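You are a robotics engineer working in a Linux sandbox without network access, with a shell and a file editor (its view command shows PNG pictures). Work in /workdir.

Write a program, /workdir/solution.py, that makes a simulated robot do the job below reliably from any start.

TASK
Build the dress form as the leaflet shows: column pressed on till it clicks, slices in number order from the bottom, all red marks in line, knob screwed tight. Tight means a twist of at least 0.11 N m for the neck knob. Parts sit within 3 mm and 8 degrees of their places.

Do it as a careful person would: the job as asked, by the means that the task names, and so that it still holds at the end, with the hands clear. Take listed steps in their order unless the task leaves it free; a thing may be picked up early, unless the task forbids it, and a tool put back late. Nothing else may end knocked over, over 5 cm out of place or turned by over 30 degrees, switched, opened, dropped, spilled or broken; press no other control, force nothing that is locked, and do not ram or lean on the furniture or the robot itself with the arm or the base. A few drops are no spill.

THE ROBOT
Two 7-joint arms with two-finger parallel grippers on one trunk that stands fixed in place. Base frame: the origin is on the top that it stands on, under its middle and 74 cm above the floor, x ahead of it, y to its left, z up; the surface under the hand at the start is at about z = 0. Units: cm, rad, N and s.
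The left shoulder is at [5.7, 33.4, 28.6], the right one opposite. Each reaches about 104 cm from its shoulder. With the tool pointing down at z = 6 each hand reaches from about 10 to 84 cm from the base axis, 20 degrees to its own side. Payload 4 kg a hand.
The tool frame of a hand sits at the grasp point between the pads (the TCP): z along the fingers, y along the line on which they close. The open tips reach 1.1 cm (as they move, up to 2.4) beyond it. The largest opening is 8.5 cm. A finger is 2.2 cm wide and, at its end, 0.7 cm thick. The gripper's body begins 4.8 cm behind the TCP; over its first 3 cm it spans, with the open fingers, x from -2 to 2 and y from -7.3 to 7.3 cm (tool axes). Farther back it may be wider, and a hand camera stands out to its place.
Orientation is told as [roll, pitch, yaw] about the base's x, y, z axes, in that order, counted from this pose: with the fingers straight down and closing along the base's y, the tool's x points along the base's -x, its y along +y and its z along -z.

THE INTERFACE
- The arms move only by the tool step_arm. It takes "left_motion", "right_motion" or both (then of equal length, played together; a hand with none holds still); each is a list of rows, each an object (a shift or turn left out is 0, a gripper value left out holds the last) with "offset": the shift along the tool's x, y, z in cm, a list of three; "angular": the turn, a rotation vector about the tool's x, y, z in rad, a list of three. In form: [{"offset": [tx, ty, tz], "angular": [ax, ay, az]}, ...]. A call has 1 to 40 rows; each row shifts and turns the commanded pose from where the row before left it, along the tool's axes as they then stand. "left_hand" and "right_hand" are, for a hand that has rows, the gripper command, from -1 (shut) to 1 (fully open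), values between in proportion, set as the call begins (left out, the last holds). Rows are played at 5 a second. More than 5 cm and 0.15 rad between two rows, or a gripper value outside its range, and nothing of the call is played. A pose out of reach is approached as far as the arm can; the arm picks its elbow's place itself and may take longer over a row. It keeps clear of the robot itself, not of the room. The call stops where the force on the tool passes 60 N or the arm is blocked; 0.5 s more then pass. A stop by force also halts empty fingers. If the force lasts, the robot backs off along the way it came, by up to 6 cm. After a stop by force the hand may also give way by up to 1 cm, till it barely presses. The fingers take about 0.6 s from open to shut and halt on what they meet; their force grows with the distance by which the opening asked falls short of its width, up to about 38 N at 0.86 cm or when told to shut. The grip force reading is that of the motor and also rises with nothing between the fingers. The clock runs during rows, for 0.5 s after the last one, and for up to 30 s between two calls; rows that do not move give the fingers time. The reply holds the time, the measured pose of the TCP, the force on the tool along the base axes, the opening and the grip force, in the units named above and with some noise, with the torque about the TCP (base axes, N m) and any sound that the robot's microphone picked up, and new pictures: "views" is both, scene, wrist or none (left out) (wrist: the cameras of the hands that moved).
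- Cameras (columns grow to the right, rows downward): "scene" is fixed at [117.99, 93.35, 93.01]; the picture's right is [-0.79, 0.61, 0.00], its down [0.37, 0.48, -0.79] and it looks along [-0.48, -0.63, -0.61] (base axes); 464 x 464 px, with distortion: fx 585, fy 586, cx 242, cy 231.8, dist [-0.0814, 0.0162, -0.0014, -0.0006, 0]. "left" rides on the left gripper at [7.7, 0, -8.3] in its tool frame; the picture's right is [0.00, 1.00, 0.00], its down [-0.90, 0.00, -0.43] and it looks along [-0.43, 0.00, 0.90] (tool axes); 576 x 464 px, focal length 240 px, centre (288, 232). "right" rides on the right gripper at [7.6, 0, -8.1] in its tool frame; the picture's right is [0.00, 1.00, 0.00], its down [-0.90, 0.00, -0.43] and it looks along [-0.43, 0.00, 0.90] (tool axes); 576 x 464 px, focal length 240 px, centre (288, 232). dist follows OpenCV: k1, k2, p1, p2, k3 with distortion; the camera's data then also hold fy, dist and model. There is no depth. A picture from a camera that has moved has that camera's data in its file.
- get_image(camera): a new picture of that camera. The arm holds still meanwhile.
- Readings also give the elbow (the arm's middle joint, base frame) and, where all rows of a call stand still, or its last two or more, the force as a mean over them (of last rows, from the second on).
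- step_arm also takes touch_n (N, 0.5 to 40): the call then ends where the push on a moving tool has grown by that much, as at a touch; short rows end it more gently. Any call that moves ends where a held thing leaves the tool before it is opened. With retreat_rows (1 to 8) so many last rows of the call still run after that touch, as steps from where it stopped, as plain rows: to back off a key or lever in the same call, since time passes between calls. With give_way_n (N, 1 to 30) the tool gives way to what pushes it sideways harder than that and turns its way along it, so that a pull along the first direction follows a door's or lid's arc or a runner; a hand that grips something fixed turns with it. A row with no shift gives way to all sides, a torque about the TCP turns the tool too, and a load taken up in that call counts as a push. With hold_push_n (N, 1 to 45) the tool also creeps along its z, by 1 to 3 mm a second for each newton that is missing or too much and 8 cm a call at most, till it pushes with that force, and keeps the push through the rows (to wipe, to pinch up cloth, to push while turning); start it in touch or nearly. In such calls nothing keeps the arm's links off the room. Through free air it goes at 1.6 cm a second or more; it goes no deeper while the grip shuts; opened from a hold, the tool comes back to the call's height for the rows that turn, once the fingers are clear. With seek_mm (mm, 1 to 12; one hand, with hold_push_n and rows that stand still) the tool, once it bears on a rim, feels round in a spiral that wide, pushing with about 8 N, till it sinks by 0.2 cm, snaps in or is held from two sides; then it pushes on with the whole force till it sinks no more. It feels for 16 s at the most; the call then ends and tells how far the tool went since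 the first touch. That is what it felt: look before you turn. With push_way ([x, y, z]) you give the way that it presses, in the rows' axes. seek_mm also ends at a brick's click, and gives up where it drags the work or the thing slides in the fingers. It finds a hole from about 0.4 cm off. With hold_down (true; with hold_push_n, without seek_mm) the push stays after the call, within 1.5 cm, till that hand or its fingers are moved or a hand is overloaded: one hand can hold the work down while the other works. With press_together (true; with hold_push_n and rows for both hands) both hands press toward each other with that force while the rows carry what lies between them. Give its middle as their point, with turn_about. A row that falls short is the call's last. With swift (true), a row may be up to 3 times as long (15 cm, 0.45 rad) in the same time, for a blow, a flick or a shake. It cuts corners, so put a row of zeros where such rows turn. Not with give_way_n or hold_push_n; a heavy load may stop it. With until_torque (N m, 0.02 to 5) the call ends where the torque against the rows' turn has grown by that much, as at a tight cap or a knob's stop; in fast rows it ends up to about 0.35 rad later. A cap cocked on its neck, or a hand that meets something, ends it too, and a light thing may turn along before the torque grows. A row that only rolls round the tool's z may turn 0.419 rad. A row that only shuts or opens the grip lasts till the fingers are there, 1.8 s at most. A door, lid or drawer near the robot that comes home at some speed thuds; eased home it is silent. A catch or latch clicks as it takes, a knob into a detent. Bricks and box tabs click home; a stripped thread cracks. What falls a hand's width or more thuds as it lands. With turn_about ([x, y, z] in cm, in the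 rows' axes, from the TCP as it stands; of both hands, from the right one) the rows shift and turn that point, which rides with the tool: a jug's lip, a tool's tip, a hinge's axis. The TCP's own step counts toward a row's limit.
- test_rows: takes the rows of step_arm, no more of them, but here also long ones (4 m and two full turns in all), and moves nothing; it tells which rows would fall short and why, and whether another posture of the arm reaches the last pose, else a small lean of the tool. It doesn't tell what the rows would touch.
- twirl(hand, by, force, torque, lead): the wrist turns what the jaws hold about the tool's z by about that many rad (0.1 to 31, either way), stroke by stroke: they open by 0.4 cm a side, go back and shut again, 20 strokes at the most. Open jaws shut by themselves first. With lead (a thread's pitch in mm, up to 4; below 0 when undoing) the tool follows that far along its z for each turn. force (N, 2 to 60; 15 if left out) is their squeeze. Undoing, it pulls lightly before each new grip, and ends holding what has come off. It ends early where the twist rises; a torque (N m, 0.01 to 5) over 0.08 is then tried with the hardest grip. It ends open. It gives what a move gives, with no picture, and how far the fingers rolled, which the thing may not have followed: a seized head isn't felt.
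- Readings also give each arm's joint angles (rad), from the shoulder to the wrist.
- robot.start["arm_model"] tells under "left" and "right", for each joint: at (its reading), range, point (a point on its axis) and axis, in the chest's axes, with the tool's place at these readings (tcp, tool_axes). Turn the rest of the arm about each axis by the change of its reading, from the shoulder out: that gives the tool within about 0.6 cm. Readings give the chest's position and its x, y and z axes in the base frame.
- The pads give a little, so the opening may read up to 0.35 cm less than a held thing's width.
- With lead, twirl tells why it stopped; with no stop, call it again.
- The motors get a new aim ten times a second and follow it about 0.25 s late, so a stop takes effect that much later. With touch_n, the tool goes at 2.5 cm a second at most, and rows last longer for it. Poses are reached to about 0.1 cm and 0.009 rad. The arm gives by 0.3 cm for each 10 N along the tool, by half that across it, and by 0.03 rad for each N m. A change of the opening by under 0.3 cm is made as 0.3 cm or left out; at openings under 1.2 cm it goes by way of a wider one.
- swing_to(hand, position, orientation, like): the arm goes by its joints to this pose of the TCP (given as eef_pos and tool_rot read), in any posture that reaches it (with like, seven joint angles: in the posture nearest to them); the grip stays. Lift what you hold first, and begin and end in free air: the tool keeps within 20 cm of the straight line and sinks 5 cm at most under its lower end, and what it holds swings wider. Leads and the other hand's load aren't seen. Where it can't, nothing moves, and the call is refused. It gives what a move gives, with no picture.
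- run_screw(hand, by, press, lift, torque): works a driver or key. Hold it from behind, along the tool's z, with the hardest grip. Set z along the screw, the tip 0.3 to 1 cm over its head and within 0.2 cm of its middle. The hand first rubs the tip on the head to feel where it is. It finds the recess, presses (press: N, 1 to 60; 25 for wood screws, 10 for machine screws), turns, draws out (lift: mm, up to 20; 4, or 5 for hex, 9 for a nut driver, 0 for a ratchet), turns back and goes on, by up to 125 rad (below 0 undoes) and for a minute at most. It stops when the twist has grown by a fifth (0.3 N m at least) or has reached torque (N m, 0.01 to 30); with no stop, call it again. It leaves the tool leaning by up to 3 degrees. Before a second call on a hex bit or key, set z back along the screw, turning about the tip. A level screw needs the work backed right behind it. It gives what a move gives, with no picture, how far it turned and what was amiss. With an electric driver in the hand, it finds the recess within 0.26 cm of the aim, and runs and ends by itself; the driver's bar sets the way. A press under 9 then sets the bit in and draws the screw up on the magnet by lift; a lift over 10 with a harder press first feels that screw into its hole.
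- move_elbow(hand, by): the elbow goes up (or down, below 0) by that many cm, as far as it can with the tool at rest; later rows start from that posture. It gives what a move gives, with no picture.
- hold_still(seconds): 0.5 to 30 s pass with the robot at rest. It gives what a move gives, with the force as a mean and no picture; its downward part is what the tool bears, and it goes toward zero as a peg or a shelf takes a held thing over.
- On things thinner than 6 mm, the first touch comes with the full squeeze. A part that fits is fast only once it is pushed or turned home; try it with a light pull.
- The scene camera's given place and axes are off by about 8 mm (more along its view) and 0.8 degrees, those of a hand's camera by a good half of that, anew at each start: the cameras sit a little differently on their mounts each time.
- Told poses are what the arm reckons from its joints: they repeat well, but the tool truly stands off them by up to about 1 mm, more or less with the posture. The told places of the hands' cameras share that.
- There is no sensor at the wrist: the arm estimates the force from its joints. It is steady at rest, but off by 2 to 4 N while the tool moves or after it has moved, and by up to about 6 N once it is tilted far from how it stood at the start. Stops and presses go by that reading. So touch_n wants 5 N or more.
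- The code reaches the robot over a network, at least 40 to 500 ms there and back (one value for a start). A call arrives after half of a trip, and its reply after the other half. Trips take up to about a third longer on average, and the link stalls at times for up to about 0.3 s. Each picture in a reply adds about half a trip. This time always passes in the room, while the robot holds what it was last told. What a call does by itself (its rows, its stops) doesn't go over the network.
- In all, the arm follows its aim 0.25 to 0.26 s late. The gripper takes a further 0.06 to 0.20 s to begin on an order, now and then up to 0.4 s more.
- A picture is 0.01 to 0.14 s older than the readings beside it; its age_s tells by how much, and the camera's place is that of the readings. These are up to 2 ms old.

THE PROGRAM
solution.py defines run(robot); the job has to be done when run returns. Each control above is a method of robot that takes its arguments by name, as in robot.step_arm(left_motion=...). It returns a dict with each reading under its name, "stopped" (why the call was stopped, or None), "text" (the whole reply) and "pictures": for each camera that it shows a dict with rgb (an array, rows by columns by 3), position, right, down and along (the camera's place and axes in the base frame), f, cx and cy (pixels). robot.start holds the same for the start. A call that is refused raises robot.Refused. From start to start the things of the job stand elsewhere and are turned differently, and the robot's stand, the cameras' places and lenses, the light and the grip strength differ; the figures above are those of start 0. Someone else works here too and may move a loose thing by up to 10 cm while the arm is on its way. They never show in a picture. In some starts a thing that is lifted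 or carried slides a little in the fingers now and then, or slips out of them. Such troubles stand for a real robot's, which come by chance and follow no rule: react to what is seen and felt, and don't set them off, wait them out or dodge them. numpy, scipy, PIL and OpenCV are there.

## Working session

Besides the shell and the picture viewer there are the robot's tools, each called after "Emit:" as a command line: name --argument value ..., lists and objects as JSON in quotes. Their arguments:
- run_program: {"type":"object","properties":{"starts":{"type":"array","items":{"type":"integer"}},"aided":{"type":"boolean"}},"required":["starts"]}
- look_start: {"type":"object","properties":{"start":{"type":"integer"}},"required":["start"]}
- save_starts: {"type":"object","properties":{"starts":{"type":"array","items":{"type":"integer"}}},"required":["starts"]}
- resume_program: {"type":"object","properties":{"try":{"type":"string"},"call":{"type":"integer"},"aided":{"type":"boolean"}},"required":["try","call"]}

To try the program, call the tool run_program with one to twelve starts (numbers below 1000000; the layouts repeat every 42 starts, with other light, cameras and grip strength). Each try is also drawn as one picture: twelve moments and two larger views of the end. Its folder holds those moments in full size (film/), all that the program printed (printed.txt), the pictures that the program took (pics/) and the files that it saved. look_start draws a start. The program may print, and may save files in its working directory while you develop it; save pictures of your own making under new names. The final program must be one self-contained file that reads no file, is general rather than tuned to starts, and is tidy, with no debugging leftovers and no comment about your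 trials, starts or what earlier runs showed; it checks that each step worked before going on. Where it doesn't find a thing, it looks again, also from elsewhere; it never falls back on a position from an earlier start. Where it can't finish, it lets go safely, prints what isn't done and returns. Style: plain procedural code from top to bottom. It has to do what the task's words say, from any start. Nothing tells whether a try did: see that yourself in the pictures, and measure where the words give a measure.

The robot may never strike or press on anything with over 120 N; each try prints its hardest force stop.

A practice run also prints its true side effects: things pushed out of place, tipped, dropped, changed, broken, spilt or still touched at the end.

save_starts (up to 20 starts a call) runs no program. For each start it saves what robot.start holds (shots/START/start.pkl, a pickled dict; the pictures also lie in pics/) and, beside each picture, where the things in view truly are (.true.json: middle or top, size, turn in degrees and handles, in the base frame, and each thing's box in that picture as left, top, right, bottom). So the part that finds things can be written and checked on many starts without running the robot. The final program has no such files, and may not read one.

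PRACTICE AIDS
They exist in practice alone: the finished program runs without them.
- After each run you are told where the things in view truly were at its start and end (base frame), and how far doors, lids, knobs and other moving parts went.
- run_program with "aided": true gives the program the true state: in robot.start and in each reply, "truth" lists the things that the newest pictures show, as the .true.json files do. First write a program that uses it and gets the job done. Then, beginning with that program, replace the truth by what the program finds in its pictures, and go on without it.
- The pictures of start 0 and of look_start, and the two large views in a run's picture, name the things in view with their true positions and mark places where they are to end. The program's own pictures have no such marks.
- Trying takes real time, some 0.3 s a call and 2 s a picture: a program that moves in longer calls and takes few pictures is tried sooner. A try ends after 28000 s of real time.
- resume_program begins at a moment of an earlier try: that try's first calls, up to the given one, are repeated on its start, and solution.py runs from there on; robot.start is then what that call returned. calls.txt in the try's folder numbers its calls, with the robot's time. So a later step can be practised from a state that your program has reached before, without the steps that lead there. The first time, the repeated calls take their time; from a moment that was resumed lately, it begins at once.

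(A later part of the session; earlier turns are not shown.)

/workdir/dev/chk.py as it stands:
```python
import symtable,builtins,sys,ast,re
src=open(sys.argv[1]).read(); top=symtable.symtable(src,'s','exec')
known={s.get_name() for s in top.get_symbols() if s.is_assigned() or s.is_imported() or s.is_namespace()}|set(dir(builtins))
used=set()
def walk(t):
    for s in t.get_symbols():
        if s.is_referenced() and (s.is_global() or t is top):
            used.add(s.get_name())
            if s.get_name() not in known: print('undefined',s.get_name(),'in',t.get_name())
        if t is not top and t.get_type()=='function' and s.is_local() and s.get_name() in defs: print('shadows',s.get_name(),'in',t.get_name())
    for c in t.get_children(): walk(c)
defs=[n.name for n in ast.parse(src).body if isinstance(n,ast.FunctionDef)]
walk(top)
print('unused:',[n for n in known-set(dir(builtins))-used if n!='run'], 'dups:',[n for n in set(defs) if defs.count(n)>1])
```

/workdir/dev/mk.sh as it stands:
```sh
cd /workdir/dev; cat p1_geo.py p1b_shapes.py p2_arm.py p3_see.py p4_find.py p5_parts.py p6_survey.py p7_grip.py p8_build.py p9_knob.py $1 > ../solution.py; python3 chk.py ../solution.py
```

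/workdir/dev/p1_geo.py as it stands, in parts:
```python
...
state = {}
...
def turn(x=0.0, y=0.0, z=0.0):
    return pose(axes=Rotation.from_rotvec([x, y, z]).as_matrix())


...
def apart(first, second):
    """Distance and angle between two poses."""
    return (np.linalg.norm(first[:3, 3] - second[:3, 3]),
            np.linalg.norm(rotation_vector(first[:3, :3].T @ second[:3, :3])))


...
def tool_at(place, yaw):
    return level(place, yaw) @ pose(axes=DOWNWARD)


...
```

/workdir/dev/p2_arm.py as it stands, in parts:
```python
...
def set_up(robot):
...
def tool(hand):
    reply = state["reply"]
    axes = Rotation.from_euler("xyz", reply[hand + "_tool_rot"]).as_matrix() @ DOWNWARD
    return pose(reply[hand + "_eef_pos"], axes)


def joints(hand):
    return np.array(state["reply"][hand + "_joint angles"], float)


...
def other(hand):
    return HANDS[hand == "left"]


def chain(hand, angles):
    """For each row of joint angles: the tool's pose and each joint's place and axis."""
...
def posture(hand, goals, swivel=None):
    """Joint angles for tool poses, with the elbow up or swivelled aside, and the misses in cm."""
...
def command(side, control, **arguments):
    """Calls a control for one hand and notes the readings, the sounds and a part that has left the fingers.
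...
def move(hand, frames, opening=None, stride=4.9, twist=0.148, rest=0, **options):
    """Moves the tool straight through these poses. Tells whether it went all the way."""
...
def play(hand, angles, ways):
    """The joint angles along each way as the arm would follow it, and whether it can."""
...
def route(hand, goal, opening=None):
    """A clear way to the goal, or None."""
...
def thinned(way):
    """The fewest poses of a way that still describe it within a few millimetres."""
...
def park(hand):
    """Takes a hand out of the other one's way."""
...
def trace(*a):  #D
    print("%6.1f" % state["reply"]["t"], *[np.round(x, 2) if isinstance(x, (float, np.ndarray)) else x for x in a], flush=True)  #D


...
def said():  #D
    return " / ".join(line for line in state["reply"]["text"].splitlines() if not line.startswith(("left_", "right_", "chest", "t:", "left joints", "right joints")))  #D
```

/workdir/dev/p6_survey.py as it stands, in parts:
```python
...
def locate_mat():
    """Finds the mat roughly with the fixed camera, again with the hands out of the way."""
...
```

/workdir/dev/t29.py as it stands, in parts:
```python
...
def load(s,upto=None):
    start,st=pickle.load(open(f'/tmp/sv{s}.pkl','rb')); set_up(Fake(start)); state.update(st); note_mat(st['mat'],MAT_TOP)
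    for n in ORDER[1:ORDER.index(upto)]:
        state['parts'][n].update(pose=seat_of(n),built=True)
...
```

```bash
cd /workdir/dev; cat > e10.py <<'EOF'


def run(robot):
    set_up(robot)
    locate_mat()
    hand = "left"
    print(state["arm"]["left"]["range"], state["arm"]["right"]["range"])
    for hand, goals in (("left", [tool_at((55, 10, 25), y) for y in (0.5, -1.5, 1.0, 3.0)] + [tool_at((57, -6, 14), 2.0) @ turn(y=0.55), tool_at((35, 30, 14), 0.5) @ turn(y=-0.7)]),
                        ("right", [tool_at((50, 5, 30), y) for y in (-0.5, 1.5, -2.5)])):
        park(other(hand))
        for goal in goals:
            way = route(hand, goal)
            if way is None:
                print("no way"); continue
            pred = play(hand, joints(hand), way[None])[0][0, -1]
            move(hand, thinned(way), rest=2)
            trace("glide", joints(hand), "pred", pred, "ideal", posture(hand, goal[None])[0][0])
            before = tool(hand)
            command(hand, "move_elbow", hand=hand, by=25)
            trace("  elbow", joints(hand), np.array(apart(before, tool(hand))) * 10, said())
        print(chain(hand, joints(hand)[None])[2][0, 6] @ tool(hand)[:3, 2])
EOF
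sh mk.sh e10.py; cd ../runs/014_start4; python3 - <<'EOF'
import pickle,cv2,numpy as np
start,V=pickle.load(open('log.pkl','rb'))
calls=[l.split() for l in open('calls.txt') if 'get_image' in l]
D={int(c[0]):v['picture']['rgb'][...,::-1] for c,v in zip(calls,V)}
ims=[]
for k,(x,y) in {382:(218,117),395:(222,117),397:(224,114),407:(224,114)}.items():
    x,y=int(x*4/3),int(y*4/3); ims.append(cv2.resize((np.clip((D[k][y-35:y+35,x-35:x+35]/255.)**0.7*300,0,255)).astype(np.uint8),(350,350),interpolation=cv2.INTER_CUBIC))
cv2.imwrite('/tmp/m.png',np.hstack(ims))
EOF
```

```text
unused: ['slice_shape', 'label'] dups: ['run']
```

Emit:
run_program --starts '[0]'

```text
start 0: the program ran to its end; ended at 100 s after 25 calls; force stops 0; side effects: none; picture: runs/015_start0/film.png
truly, at the start (base frame, cm): form foot middle [51.5, 7.0, 2.7], turned 90.0 degrees; form slice middle [48.9, 19.2, 2.2], turned 84.0 degrees; form slice middle [39.0, -5.2, 2.2], turned 97.0 degrees; form slice middle [57.0, -14.7, 2.2], turned 175.0 degrees; form slice middle [39.2, 36.6, 2.2], turned -45.0 degrees; form slice middle [59.2, -27.1, 2.2], turned 141.0 degrees; form slice middle [53.9, 48.7, 1.9], turned 1.0 degrees; form slice middle [56.2, 28.5, 2.2], turned 80.0 degrees; form slice middle [42.9, -31.9, 2.2], turned -156.0 degrees; form slice middle [57.3, 18.0, 2.2], turned -91.0 degrees; form slice middle [39.6, -16.6, 2.2], turned 94.0 degrees; form slice middle [49.1, -5.2, 2.2], turned 84.0 degrees; form slice middle [64.8, 36.6, 1.9], turned -97.0 degrees; form slice middle [38.9, 22.7, 2.2], turned 67.0 degrees; form slice middle [48.9, -16.6, 3.4], turned 90.0 degrees; form neck middle [55.7, -36.2, 1.1], turned -22.0 degrees
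truly, at the end (base frame, cm): form foot middle [51.5, 7.0, 2.7], turned 90.0 degrees; form slice middle [48.9, 19.2, 2.2], turned 84.0 degrees; form slice middle [39.0, -5.2, 2.2], turned 97.0 degrees; form slice middle [57.0, -14.7, 2.2], turned 175.0 degrees; form slice middle [39.2, 36.6, 2.2], turned -45.0 degrees; form slice middle [59.2, -27.1, 2.2], turned 141.0 degrees; form slice middle [53.9, 48.7, 1.9], turned 1.0 degrees; form slice middle [56.2, 28.5, 2.2], turned 80.0 degrees; form slice middle [42.9, -31.9, 2.2], turned -156.0 degrees; form slice middle [57.3, 18.0, 2.2], turned -91.0 degrees; form slice middle [39.6, -16.6, 2.2], turned 94.0 degrees; form slice middle [49.1, -5.2, 2.2], turned 84.0 degrees; form slice middle [64.8, 36.6, 1.9], turned -97.0 degrees; form slice middle [38.9, 22.7, 2.2], turned 67.0 degrees; form slice middle [48.9, -16.6, 3.4], turned 90.0 degrees; form neck middle [55.7, -36.2, 1.1], turned -22.0 degrees
.19911  2.19911]
 [-3.05433  3.05433]
 [ 0.03491  2.53073]
 [-3.05433  3.05433]
 [-2.04204  2.04204]
 [-3.05433  3.05433]]
  41.0 glide [-0.08  0.89 -1.23  1.19  0.82  1.56  1.65] pred [-0.08  0.88 -1.22  1.19  0.81  1.56  1.66] ideal [ 0.44  0.59  0.    1.21 -0.    1.33  2.21]
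  43.7   elbow [ 0.28  0.62 -0.29  1.21  0.18  1.34  2.08] [0.42 0.  ] left hand out of reach, approached as far as the arm can: row 1
  50.9 glide [ 0.8   0.66  0.7   1.23 -0.41  1.4  -1.78] pred [ 0.81  0.65  0.71  1.23 -0.41  1.4  -1.78] ideal [ 0.44  0.59  0.    1.21 -0.    1.33 -2.08]
  52.7   elbow [ 0.62  0.61  0.33  1.22 -0.19  1.34 -1.94] [0.32 0.02] left hand out of reach, approached as far as the arm can: row 1
  59.3 glide [ 0.16  0.66 -0.55  1.19  0.33  1.37  1.47] pred [ 0.15  0.66 -0.55  1.2   0.33  1.37  1.47] ideal [ 0.44  0.6   0.    1.21 -0.    1.33  1.71]
  60.5   elbow [ 0.2   0.64 -0.44  1.2   0.27  1.36  1.51] [0.33 0.02] left hand out of reach, approached as far as the arm can: row 1
  64.8 glide [ 0.44  0.6   0.01  1.22 -0.01  1.33 -0.28] pred [ 0.45  0.59  0.02  1.21 -0.01  1.33 -0.29] ideal [ 0.44  0.6   0.    1.21 -0.    1.33 -0.29]
  65.8   elbow [ 0.44  0.6   0.01  1.22 -0.01  1.33 -0.28] [0.22 0.02] left hand out of reach, approached as far as the arm can: row 1
  68.8 glide [ 0.23  0.74 -0.46  1.58 -0.02  0.41  0.66] pred [ 0.22  0.75 -0.46  1.58 -0.04  0.41  0.67] ideal [ 0.49  0.69 -0.01  1.6  -0.7   0.5   1.2 ]
  70.1   elbow [ 0.29  0.72 -0.34  1.59 -0.22  0.42  0.81] [0.42 0.03] left hand out of reach, approached as far as the arm can: row 1
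no way
0.9999989575618986
  83.7 glide [ 0.48  0.76 -0.61  0.86  0.4   1.62  1.71] pred [ 0.47  0.76 -0.62  0.87  0.41  1.61  1.71] ideal [ 0.71  0.69 -0.    0.89  0.    1.57  1.93]
  85.6   elbow [ 0.67  0.69 -0.09  0.88  0.05  1.57  1.9 ] [0.42 0.02] right hand out of reach, approached as far as the arm can: row 1
  92.9 glide [ 1.03  0.75  0.81  0.92 -0.52  1.64 -2.06] pred [ 1.03  0.75  0.8   0.91 -0.51  1.64 -2.07] ideal [ 0.71  0.69 -0.    0.89  0.    1.57 -2.35]
  94.5   elbow [ 0.92  0.7   0.5   0.91 -0.32  1.59 -2.17] [0.55 0.02] right hand out of reach, approached as far as the arm can: row 1
  98.9 glide [ 0.72  0.69  0.01  0.89 -0.    1.57 -0.07] pred [ 0.72  0.69  0.03  0.89 -0.02  1.57 -0.06] ideal [ 0.71  0.69 -0.    0.89 -0.    1.57 -0.07]
  99.9   elbow [ 0.72  0.69  0.01  0.89 -0.    1.57 -0.07] [0.2  0.02] right hand out of reach, approached as far as the arm can: row 1
-0.9999966300898795
```

View /tmp/m.png

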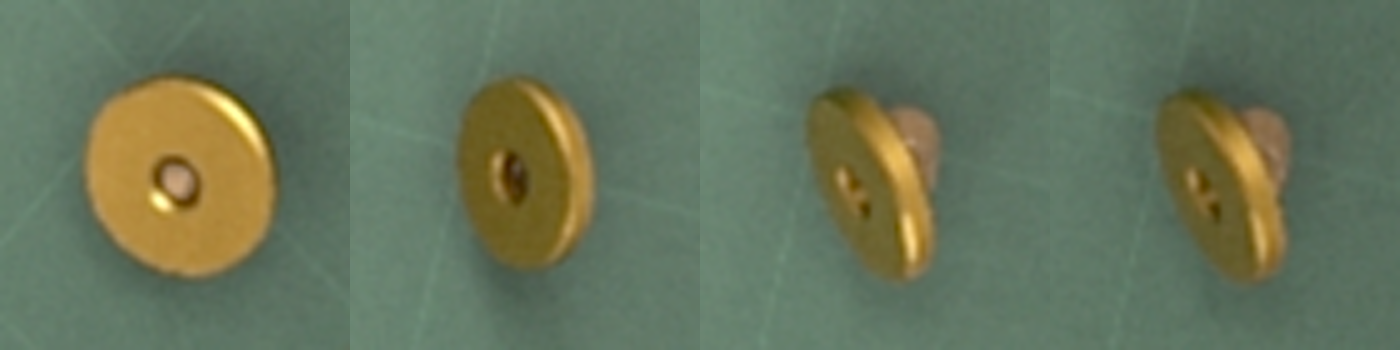

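```bash
cd /workdir/runs; python3 - <<'EOF'
import pickle,cv2,numpy as np
ims=[]
for s,t in ((18,906),(18,949.8),(13,884.9),(13,980.3),(0,802),(19,818)):
    start,V=pickle.load(open(f'014_start{s}/log.pkl','rb'))
    calls=[l.split() for l in open(f'014_start{s}/calls.txt') if 'get_image' in l]
    k=np.argmin([abs(float(c[1])-t) for c in calls]); im=V[k]['picture']['rgb'][...,::-1]
    im=cv2.resize((np.clip((im[220:340,228:348]/255.)**0.6*300,0,255)).astype(np.uint8),(420,420),interpolation=cv2.INTER_CUBIC); cv2.putText(im,f'{s} {t}',(5,20),0,0.6,(0,255,255),2); ims.append(im)
cv2.imwrite('/tmp/m.png',np.vstack([np.hstack(ims[:3]),np.hstack(ims[3:])]))
EOF
grep -h "in hand" 014*/printed.txt | tr -d '[]' | awk '{a=$4;b=$5;c=$6;d=$7;e=$8;f=$9; if (a*a>6||c*c>6||e*e>2500) print}' | head -40; grep -c "in hand" 014*/printed.txt | tr '\n' ' '; grep "far fit" 014*/printed.txt | grep -v "start16" | cut -c1-120 | sed 's/np.float64//g'
```

```text
 157.0    in hand  6.33 -0.26  1.42  21.64 129.84  52.67 0.65
 685.0    in hand -2.27 -0.5   3.81 -1.66 31.89 11.01 0.86
 233.1    in hand  6.07 -1.19  2.66  5.65 11.86 11.52 0.83
 656.0    in hand -3.22  1.31  2.39 -0.8  -9.03 -5.49 0.89
 884.9    in hand -1.56 -0.44  2.62    5.55 -111.12  -10.93 0.68
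 603.1    in hand -0.26 -1.34  2.09 -11.93  53.18  -9.56 0.8
 501.9    in hand -0.38  0.54  5.64 -20.91   3.57  24.1  0.83
 705.6    in hand 6.14 0.47 1.95  2.14  6.85 12.54 0.73
 714.2    in hand  2.64  0.29 -0.32  6.95  2.14 -1.49 0.86
 737.0    in hand  0.3  -0.01  3.5  10.49  7.32  7.3  0.68
 922.0    in hand  2.65 -0.07  4.11 10.24 21.85  7.34 0.73
 240.7    in hand 5.35 1.4  1.4  -8.04 27.38 20.5  0.8
 604.6    in hand 4.02 0.51 2.52 12.25 21.54 11.09 0.74
 906.0    in hand -0.91  1.89  3.49 -8.76 10.87 37.25 0.92
 949.8    in hand -0.73 -1.12  0.49    7.2  -141.46  -25.02 0.85
1159.9    in hand -2.5   0.26 -2.57 -0.21 19.42 -6.8  0.84
 505.4    in hand 5.62 0.41 3.14  1.000e-02 -5.060e+00  3.104e+01 0.85
014_start0/printed.txt:20 014_start1/printed.txt:24 014_start13/printed.txt:21 014_start14/printed.txt:19 014_start16/printed.txt:36 014_start18/printed.txt:22 014_start19/printed.txt:19 014_start2/printed.txt:28 014_start4/printed.txt:19 014_start5/printed.txt:20 014_start7/printed.txt:22 014_start9/printed.txt:17 014_start0/printed.txt: 157.0    far fit column 0.53 0.65 ((0.6225171532546863), (0.1388825757150687
014_start0/printed.txt: 685.0    far fit neck 0.71 0.86 ((0.2653783999522351), (0.022791159681747417
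014_start1/printed.txt: 213.8    far fit column 0.61 0.74 ((0.9918580151786163), (0.2225378012340566
014_start13/printed.txt: 884.9    far fit knob 0.56 0.68 ((0.1871199296172805), (0.086712139118951))
014_start14/printed.txt: 603.1    far fit neck 0.7 0.8 ((0.12649465892747547), (0.025087011900159214
014_start14/printed.txt: 615.0    far fit neck 0.69 0.81 ((0.24017480569497082), (0.0647571295922665
014_start18/printed.txt: 906.0    far fit knob 0.79 0.92 ((0.21401451463950075), (0.0384706734381031
014_start18/printed.txt: 949.8    far fit knob 0.74 0.85 ((0.16634994103606263), (0.1398557427848566
014_start19/printed.txt: 282.5    far fit slice 5 0.74 0.84 ((0.7472716268299352), (0.02394084044110
014_start19/printed.txt: 744.8    far fit neck 0.61 0.76 ((0.20170136473951744), (0.0461940618701592
014_start2/printed.txt: 712.9    far fit neck 0.72 0.81 ((0.14848558055985267), (0.11880123783523869
014_start4/printed.txt: 685.8    far fit neck 0.66 0.78 ((0.25987193339536896), (0.04771724294954224
014_start5/printed.txt: 594.4    far fit neck 0.78 0.88 ((0.20781386954242453), (0.1169115175473454)
014_start7/printed.txt: 166.6    far fit column 0.74 0.83 ((0.011167833670929604), (0.04635393748980
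014_start7/printed.txt: 713.2    far fit neck 0.69 0.83 ((0.2608072284837783), (0.10790421166713973)
```

View /tmp/m.png

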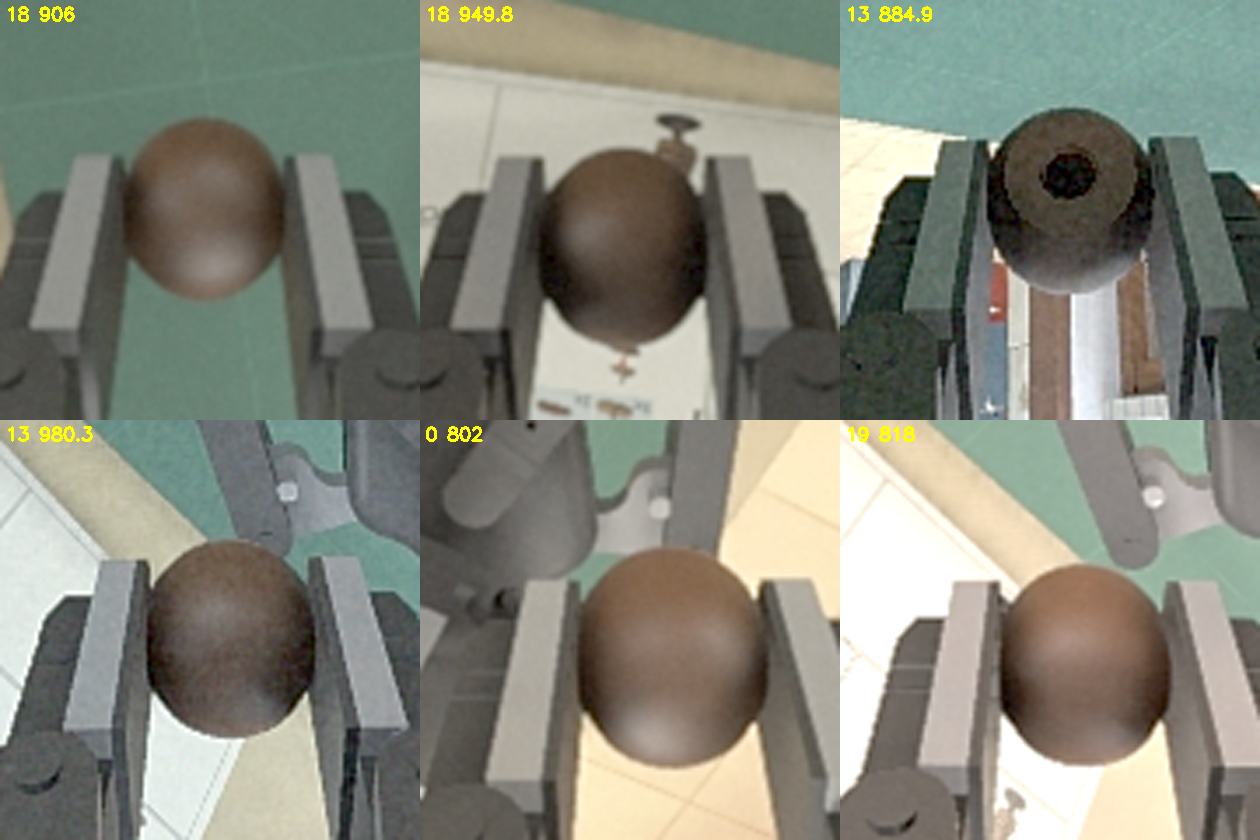

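```bash
cd /workdir/dev; sh mk.sh; wc -l p*.py ../solution.py; cat p1_geo.py p1b_shapes.py
```

```text
unused: ['slice_shape', 'label'] dups: []
    85 p1_geo.py
   140 p1b_shapes.py
   441 p2_arm.py
   214 p3_see.py
    89 p4_find.py
   264 p5_parts.py
   161 p6_survey.py
   144 p7_grip.py
   245 p8_build.py
   187 p9_knob.py
  1970 ../solution.py
  3940 total
"""Builds the dress form: column, slices 1 to 14, neck, collar and knob."""
import math

import cv2
import numpy as np
from scipy import linalg, ndimage
from scipy.spatial.transform import Rotation

# Lengths are in cm and angles in rad. A pose is a 4 x 4 matrix, in the base frame unless told.
HANDS = ("left", "right")
UP = np.array([0.0, 0.0, 1.0])
DOWNWARD = np.diag([-1.0, 1.0, -1.0])
FULL_OPENING = 8.5

state = {}


# ---------------------------------------------------------------- poses

def pose(place=(0, 0, 0), axes=None):
    result = np.eye(4)
    result[:3, 3] = place
    if axes is not None:
        result[:3, :3] = axes
    return result


def shift(x=0.0, y=0.0, z=0.0):
    return pose((x, y, z))


def turn(x=0.0, y=0.0, z=0.0):
    return pose(axes=Rotation.from_rotvec([x, y, z]).as_matrix())


def raised(frame, by):
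    return shift(z=by) @ frame


def inverse(frame):
    return pose(-frame[:3, :3].T @ frame[:3, 3], frame[:3, :3].T)


def carry(frame, points):
    return np.asarray(points) @ frame[:3, :3].T + frame[:3, 3]


def unit(vectors):
    return vectors / (np.linalg.norm(vectors, axis=-1, keepdims=True) + 1e-12)


def wrap(angle):
    return (angle + math.pi) % (2 * math.pi) - math.pi


def heading(frame):
    return math.atan2(frame[1, 0], frame[0, 0])


def tilt(frame):
    return math.acos(np.clip(frame[2, 2], -1, 1))


def rotation_vector(axes):
    return Rotation.from_matrix(axes).as_rotvec()


def apart(first, second):
    """Distance and angle between two poses."""
    return (np.linalg.norm(first[:3, 3] - second[:3, 3]),
            np.linalg.norm(rotation_vector(first[:3, :3].T @ second[:3, :3])))


def level(place, yaw):
    return shift(*place) @ turn(z=yaw)


def tool_at(place, yaw):
    return level(place, yaw) @ pose(axes=DOWNWARD)


def lean_to(direction):
    """The shortest rotation vector that turns the vertical into this direction."""
    across = np.cross(UP, direction)
    return unit(across) * math.atan2(np.linalg.norm(across), direction[2])


# ---------------------------------------------------------------- the parts' shapes
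# A part's frame has its origin under its middle, z up its axis and its red mark toward -y.

MAT_HALF, MAT_TOP = (15.0, 41.0), 1.2
SLICE_THICKNESS, PEG_OFFSET, PEG_HEIGHT, STUD_TOP = 1.2, 1.3, 0.7, 4.3
SLICE_SIZES = {  # half width, depth in front of the pegs, depth behind them
    1: (4.08, 2.39, 2.69), 2: (4.38, 2.53, 3.00), 3: (4.18, 2.58, 2.73), 4: (3.84, 2.44, 2.39),
    5: (3.39, 2.23, 2.09), 6: (2.98, 2.04, 1.88), 7: (3.14, 2.25, 2.04), 8: (3.38, 2.59, 2.18),
    9: (3.63, 3.08, 2.34), 10: (3.78, 3.28, 2.45), 11: (3.93, 2.79, 2.48), 12: (4.28, 2.25, 2.29),
    13: (4.58, 1.79, 2.00), 14: (3.28, 1.54, 1.69)}
SLICES = [f"slice {number}" for number in SLICE_SIZES]


def oval(half_width, front, back, power=2.0, count=48):
    angle = (np.arange(count) + 0.5) * 2 * math.pi / count
    cos, sin = np.cos(angle), np.sin(angle)
    radius = (np.abs(cos) ** power + np.abs(sin) ** power) ** (-1 / power)
    return np.c_[half_width * radius * cos, np.where(sin < 0, front, back) * radius * sin]


def rectangle(half_x, half_y, count=6):
    share = np.linspace(-1, 1, count, endpoint=False)
    side = np.r_[np.c_[np.ones(count), share], np.c_[-share, np.ones(count)]]
    return np.r_[side, -side] * (half_x, half_y)


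def loft(section, profile, x=0.0, y=0.0, weight=1.0):
    """The edges of a solid whose section is scaled along a profile of (scale, height).

    Each row holds a point, the edge's direction, the normals of its two faces and a weight.
    """
    profile = np.array(profile, float)
    fine = [profile[:1]]
    for low, high in zip(profile, profile[1:]):
        fine.append(np.linspace(low, high, 2 + int(abs(high[1] - low[1]) / 0.35))[1:])
    rings = np.array([np.c_[section * scale + (x, y), np.full(len(section), z)] for scale, z in np.vstack(fine)])
    rise, ahead = np.diff(rings, axis=0), np.roll(rings, -1, axis=1) - rings
    around = ahead + np.roll(ahead, 1, axis=1)
    bands = unit(np.cross(around[:-1] + around[1:], rise))
    cap = np.tile(UP, (1, len(section), 1))
    facets = unit(np.cross(ahead[:-1] + ahead[1:], rise))
    rims = np.concatenate([rings, unit(around), np.r_[-cap, bands], np.r_[bands, cap]], axis=2)
    seams = np.concatenate([rings[:-1] + rise / 2, unit(rise), np.roll(facets, 1, axis=1), facets], axis=2)
    edges = np.r_[rims.reshape(-1, 12), seams.reshape(-1, 12)]
    return np.c_[edges, np.full(len(edges), weight)]


def lathe(profile, count=40, **where):
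    return loft(oval(1, 1, 1, count=count), profile, **where)


def pegs(height):
    profile = [(0.35, height), (0.35, height + PEG_HEIGHT - 0.1), (0.27, height + PEG_HEIGHT)]
    return [lathe(profile, 16, x=side * PEG_OFFSET, weight=0.3) for side in (-1, 1)]


def shape(solids, height, blocks, cores=()):
    """A part: its edges, the height at which the next part sits, prisms round it and prisms inside it."""
    edges = np.vstack(solids)
    return {"edges": edges, "height": height, "blocks": blocks, "cores": cores,
            "skin": edges[np.linspace(0, len(edges) - 1, 70).astype(int), :3]}


def disc(radius, bottom, top):
    return radius, radius, bottom, top, radius


def slice_shape(number):
    half_width, front, back = SLICE_SIZES[number]
    body = loft(oval(half_width, front, back, 2.35, 96), [(1, 0), (1, SLICE_THICKNESS)])
    body[body[:, 2] < 0.01, 12] = 0.3
    deep = max(front, back)
    plate = (half_width, deep, 0, SLICE_THICKNESS, 0.9 * deep)
    if number == 14:
        stud = lathe([(0.3, SLICE_THICKNESS), (0.3, STUD_TOP)], 16, weight=0.3)
        return shape([body, stud], SLICE_THICKNESS, [plate, disc(0.3, 0, STUD_TOP)])
    return shape([body] + pegs(SLICE_THICKNESS), SLICE_THICKNESS, [plate, (1.65, 0.38, 0, 1.9, 0.38)])


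def bore(radius, bottom, top):
    """The two mouths of a hole, each seen only from its own side."""
    rims = lathe([(radius, bottom), (radius, top)], 16, weight=0.5)
    rims = rims[(np.abs(rims[:, 5]) < 0.5) & (np.abs(rims[:, 8] + rims[:, 11]) > 0.5)]
    rims[:, 6:9] = rims[:, 9:12] = np.outer(np.sign(rims[:, 8] + rims[:, 11]), UP / 2)
    return rims


SHAPES = {name: slice_shape(number) for name, number in zip(SLICES, SLICE_SIZES)}
SHAPES["mat"] = shape([loft(rectangle(14.82, 40.8, 60), [(1, MAT_TOP - 0.01), (1, MAT_TOP)], weight=0.5)], MAT_TOP, [])
SHAPES["foot"] = shape(
    [lathe([(4.8, 0.2), (4.8, 0.92), (3.6, 1.3), (1.5, 1.6)], 64), loft(rectangle(0.79, 0.49), [(1, 1.6), (1, 3.0)])],
    1.6, [disc(4.8, 0, 1.6), (0.8, 0.5, 0, 3.0, 0)], [disc(4.6, 0, 0.8), disc(3.4, 0, 1.1)])
SHAPES["column"] = shape(
    [lathe([(1.5, 0), (1.5, 1.5), (1.19, 1.85), (1.08, 2.5), (1.19, 3.26), (1.88, 3.88), (1.88, 4.5)])] + pegs(4.5),
    4.5, [disc(1.5, 0, 3.6), disc(1.88, 3.6, 5.2)], [disc(1.4, 0.05, 1.4), disc(1, 0.1, 4), disc(1.8, 3.9, 4.45)])
SHAPES["neck"] = shape([lathe([(1.2, 0.04), (1.2, 1.96)], 32), bore(0.33, 0, 2.0)], 2.0, [disc(1.2, 0, 2.0)])
SHAPES["collar"] = shape([lathe([(1.33, 0.02), (1.33, 0.3)], 32), bore(0.35, 0, 0.32)], 0.3, [disc(1.35, 0, 0.3)])
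SHAPES["knob"] = shape([lathe([(0.92, 0), (1.24, 0.5), (1.24, 1.6), (1.0, 2.08), (0.35, 2.4)], 32), bore(0.33, 0, 1)[:16]],
                       2.4, [disc(1.25, 0, 2.4)], [disc(1.1, 0.45, 1.7)])
ORDER = ["foot", "column"] + SLICES + ["neck", "collar", "knob"]

LOOKS = {  # tone (see tones), then the least and greatest length and width of a patch that shows the part
    "foot": ((0.35, -0.15, -0.3), (8.0, 12.0, 7.5, 11.0)), "column": ((0.61, 0.05, -0.35), (3.4, 7.5, 2.6, 5.0)),
    "orange": ((0.71, 0.26, 0.22), (5.2, 10.8, 3.0, 7.2)), "pale": ((0.52, 0.19, 0.55), (5.0, 10.5, 2.7, 7.2)),
    "neck": ((0.55, 0.22, 0.5), (2.0, 4.2, 1.6, 3.3)), "collar": ((0.65, 0.85, 0.1), (2.2, 3.6, 1.8, 3.4)),
    "knob": ((0.61, 0.05, -0.35), (2.1, 3.9, 1.6, 3.2))}
KIND = {name: name for name in ORDER} | {name: ("orange", "pale")[k % 2] for k, name in enumerate(SLICES)}
DIGITS = """
...+##+... ...+##+... ..+####+.. ..+####+.. .....+##.. .########. ...+###... +########. ..+####+.. ..+###+...
..##++##.. ..####+... .###+###+. .#######+. ....+###.. .###+++++. ..###+##.. .########. .###++##+. .+##+###..
.+#+..+#+. .#++##+... .##...+##. .##...###. ....#+##.. .##....... .+#+...+.. ......+#+. .##...+##. .##...+#+.
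.##....##. .+..##+... ......+##. ......+##. ...##.##.. .##....... .##....... ......##.. .##...+##. +##....##.
.##....##. ....##+... ......###. ......##+. ..+#..##.. .##+####+. .##..++... .....##+.. .+#+..##+. +##....##.
.##....##+ ....##+... .....###.. ...+###+.. ..#+..##.. .########. .##+####+. ....+##... ..+####+.. .##+..+##.
.##....##+ ....##+... ....###... ....####.. .##...##+. .++...+##+ .##+..+##. ....##+... .+##++##+. .+#######.
.##...+##+ ....##+... ...###.... ......+##. +#+...##+. .......##+ .##....##+ ...+##.... +##....##. ...++..##.
.##...+##+ ....##+... ..##+..... .+.....##. ########## .......##+ .##....##+ ...##+.... +##....##. .......##.
.+#+..###. ....##+... .##+...... +##...+##. ++++++##++ +##...+##. .+#+...##. ...##..... +##....##. .+#...##+.
..######.. .+++###++. +########. .#######+. ......##.. .#######+. ..##++##+. ..+##..... .###++###. .+######..
...+##+... .########. +########. ..+####+.. ......+#.. ..+###+... ...+###+.. ..+##..... ..+####+.. ..+###+...
"""


def label(number):
    """A slice's printed number: a grid of points on its top and the ink at each."""
    rows = [line.split() for line in DIGITS.strip().splitlines()]
    ink = np.pad([[".+#".index(dot) for digit in str(number) for dot in row[int(digit)]] for row in rows], ((2, 2), (1, 1)))
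    scale = 1.0 if number < 10 else 0.7
    x, y = np.meshgrid(*((np.arange(count) - (count - 1) / 2) * scale for count in ink.shape[::-1]))
    points = np.dstack([0.12 * x - (1.9 if number == 14 else 0), -0.1275 * y, np.full_like(x, SLICE_THICKNESS)])
    return points, ink.astype(np.float32)


LABELS = {name: label(number) for name, number in zip(SLICES, SLICE_SIZES)}
RED_MARKS = {name: np.linspace((0, 0.15 - size[1], 1.2), (0, 0.45 - size[1], 1.2), 3)
             for name, size in zip(SLICES, SLICE_SIZES.values())}
RED_MARKS["foot"] = np.linspace((0, -2.0, 1.53), (0, -4.2, 1.15), 8)
RED_MARKS["column"] = np.linspace((0, -1.05, 4.5), (0, -1.75, 4.5), 4)
```

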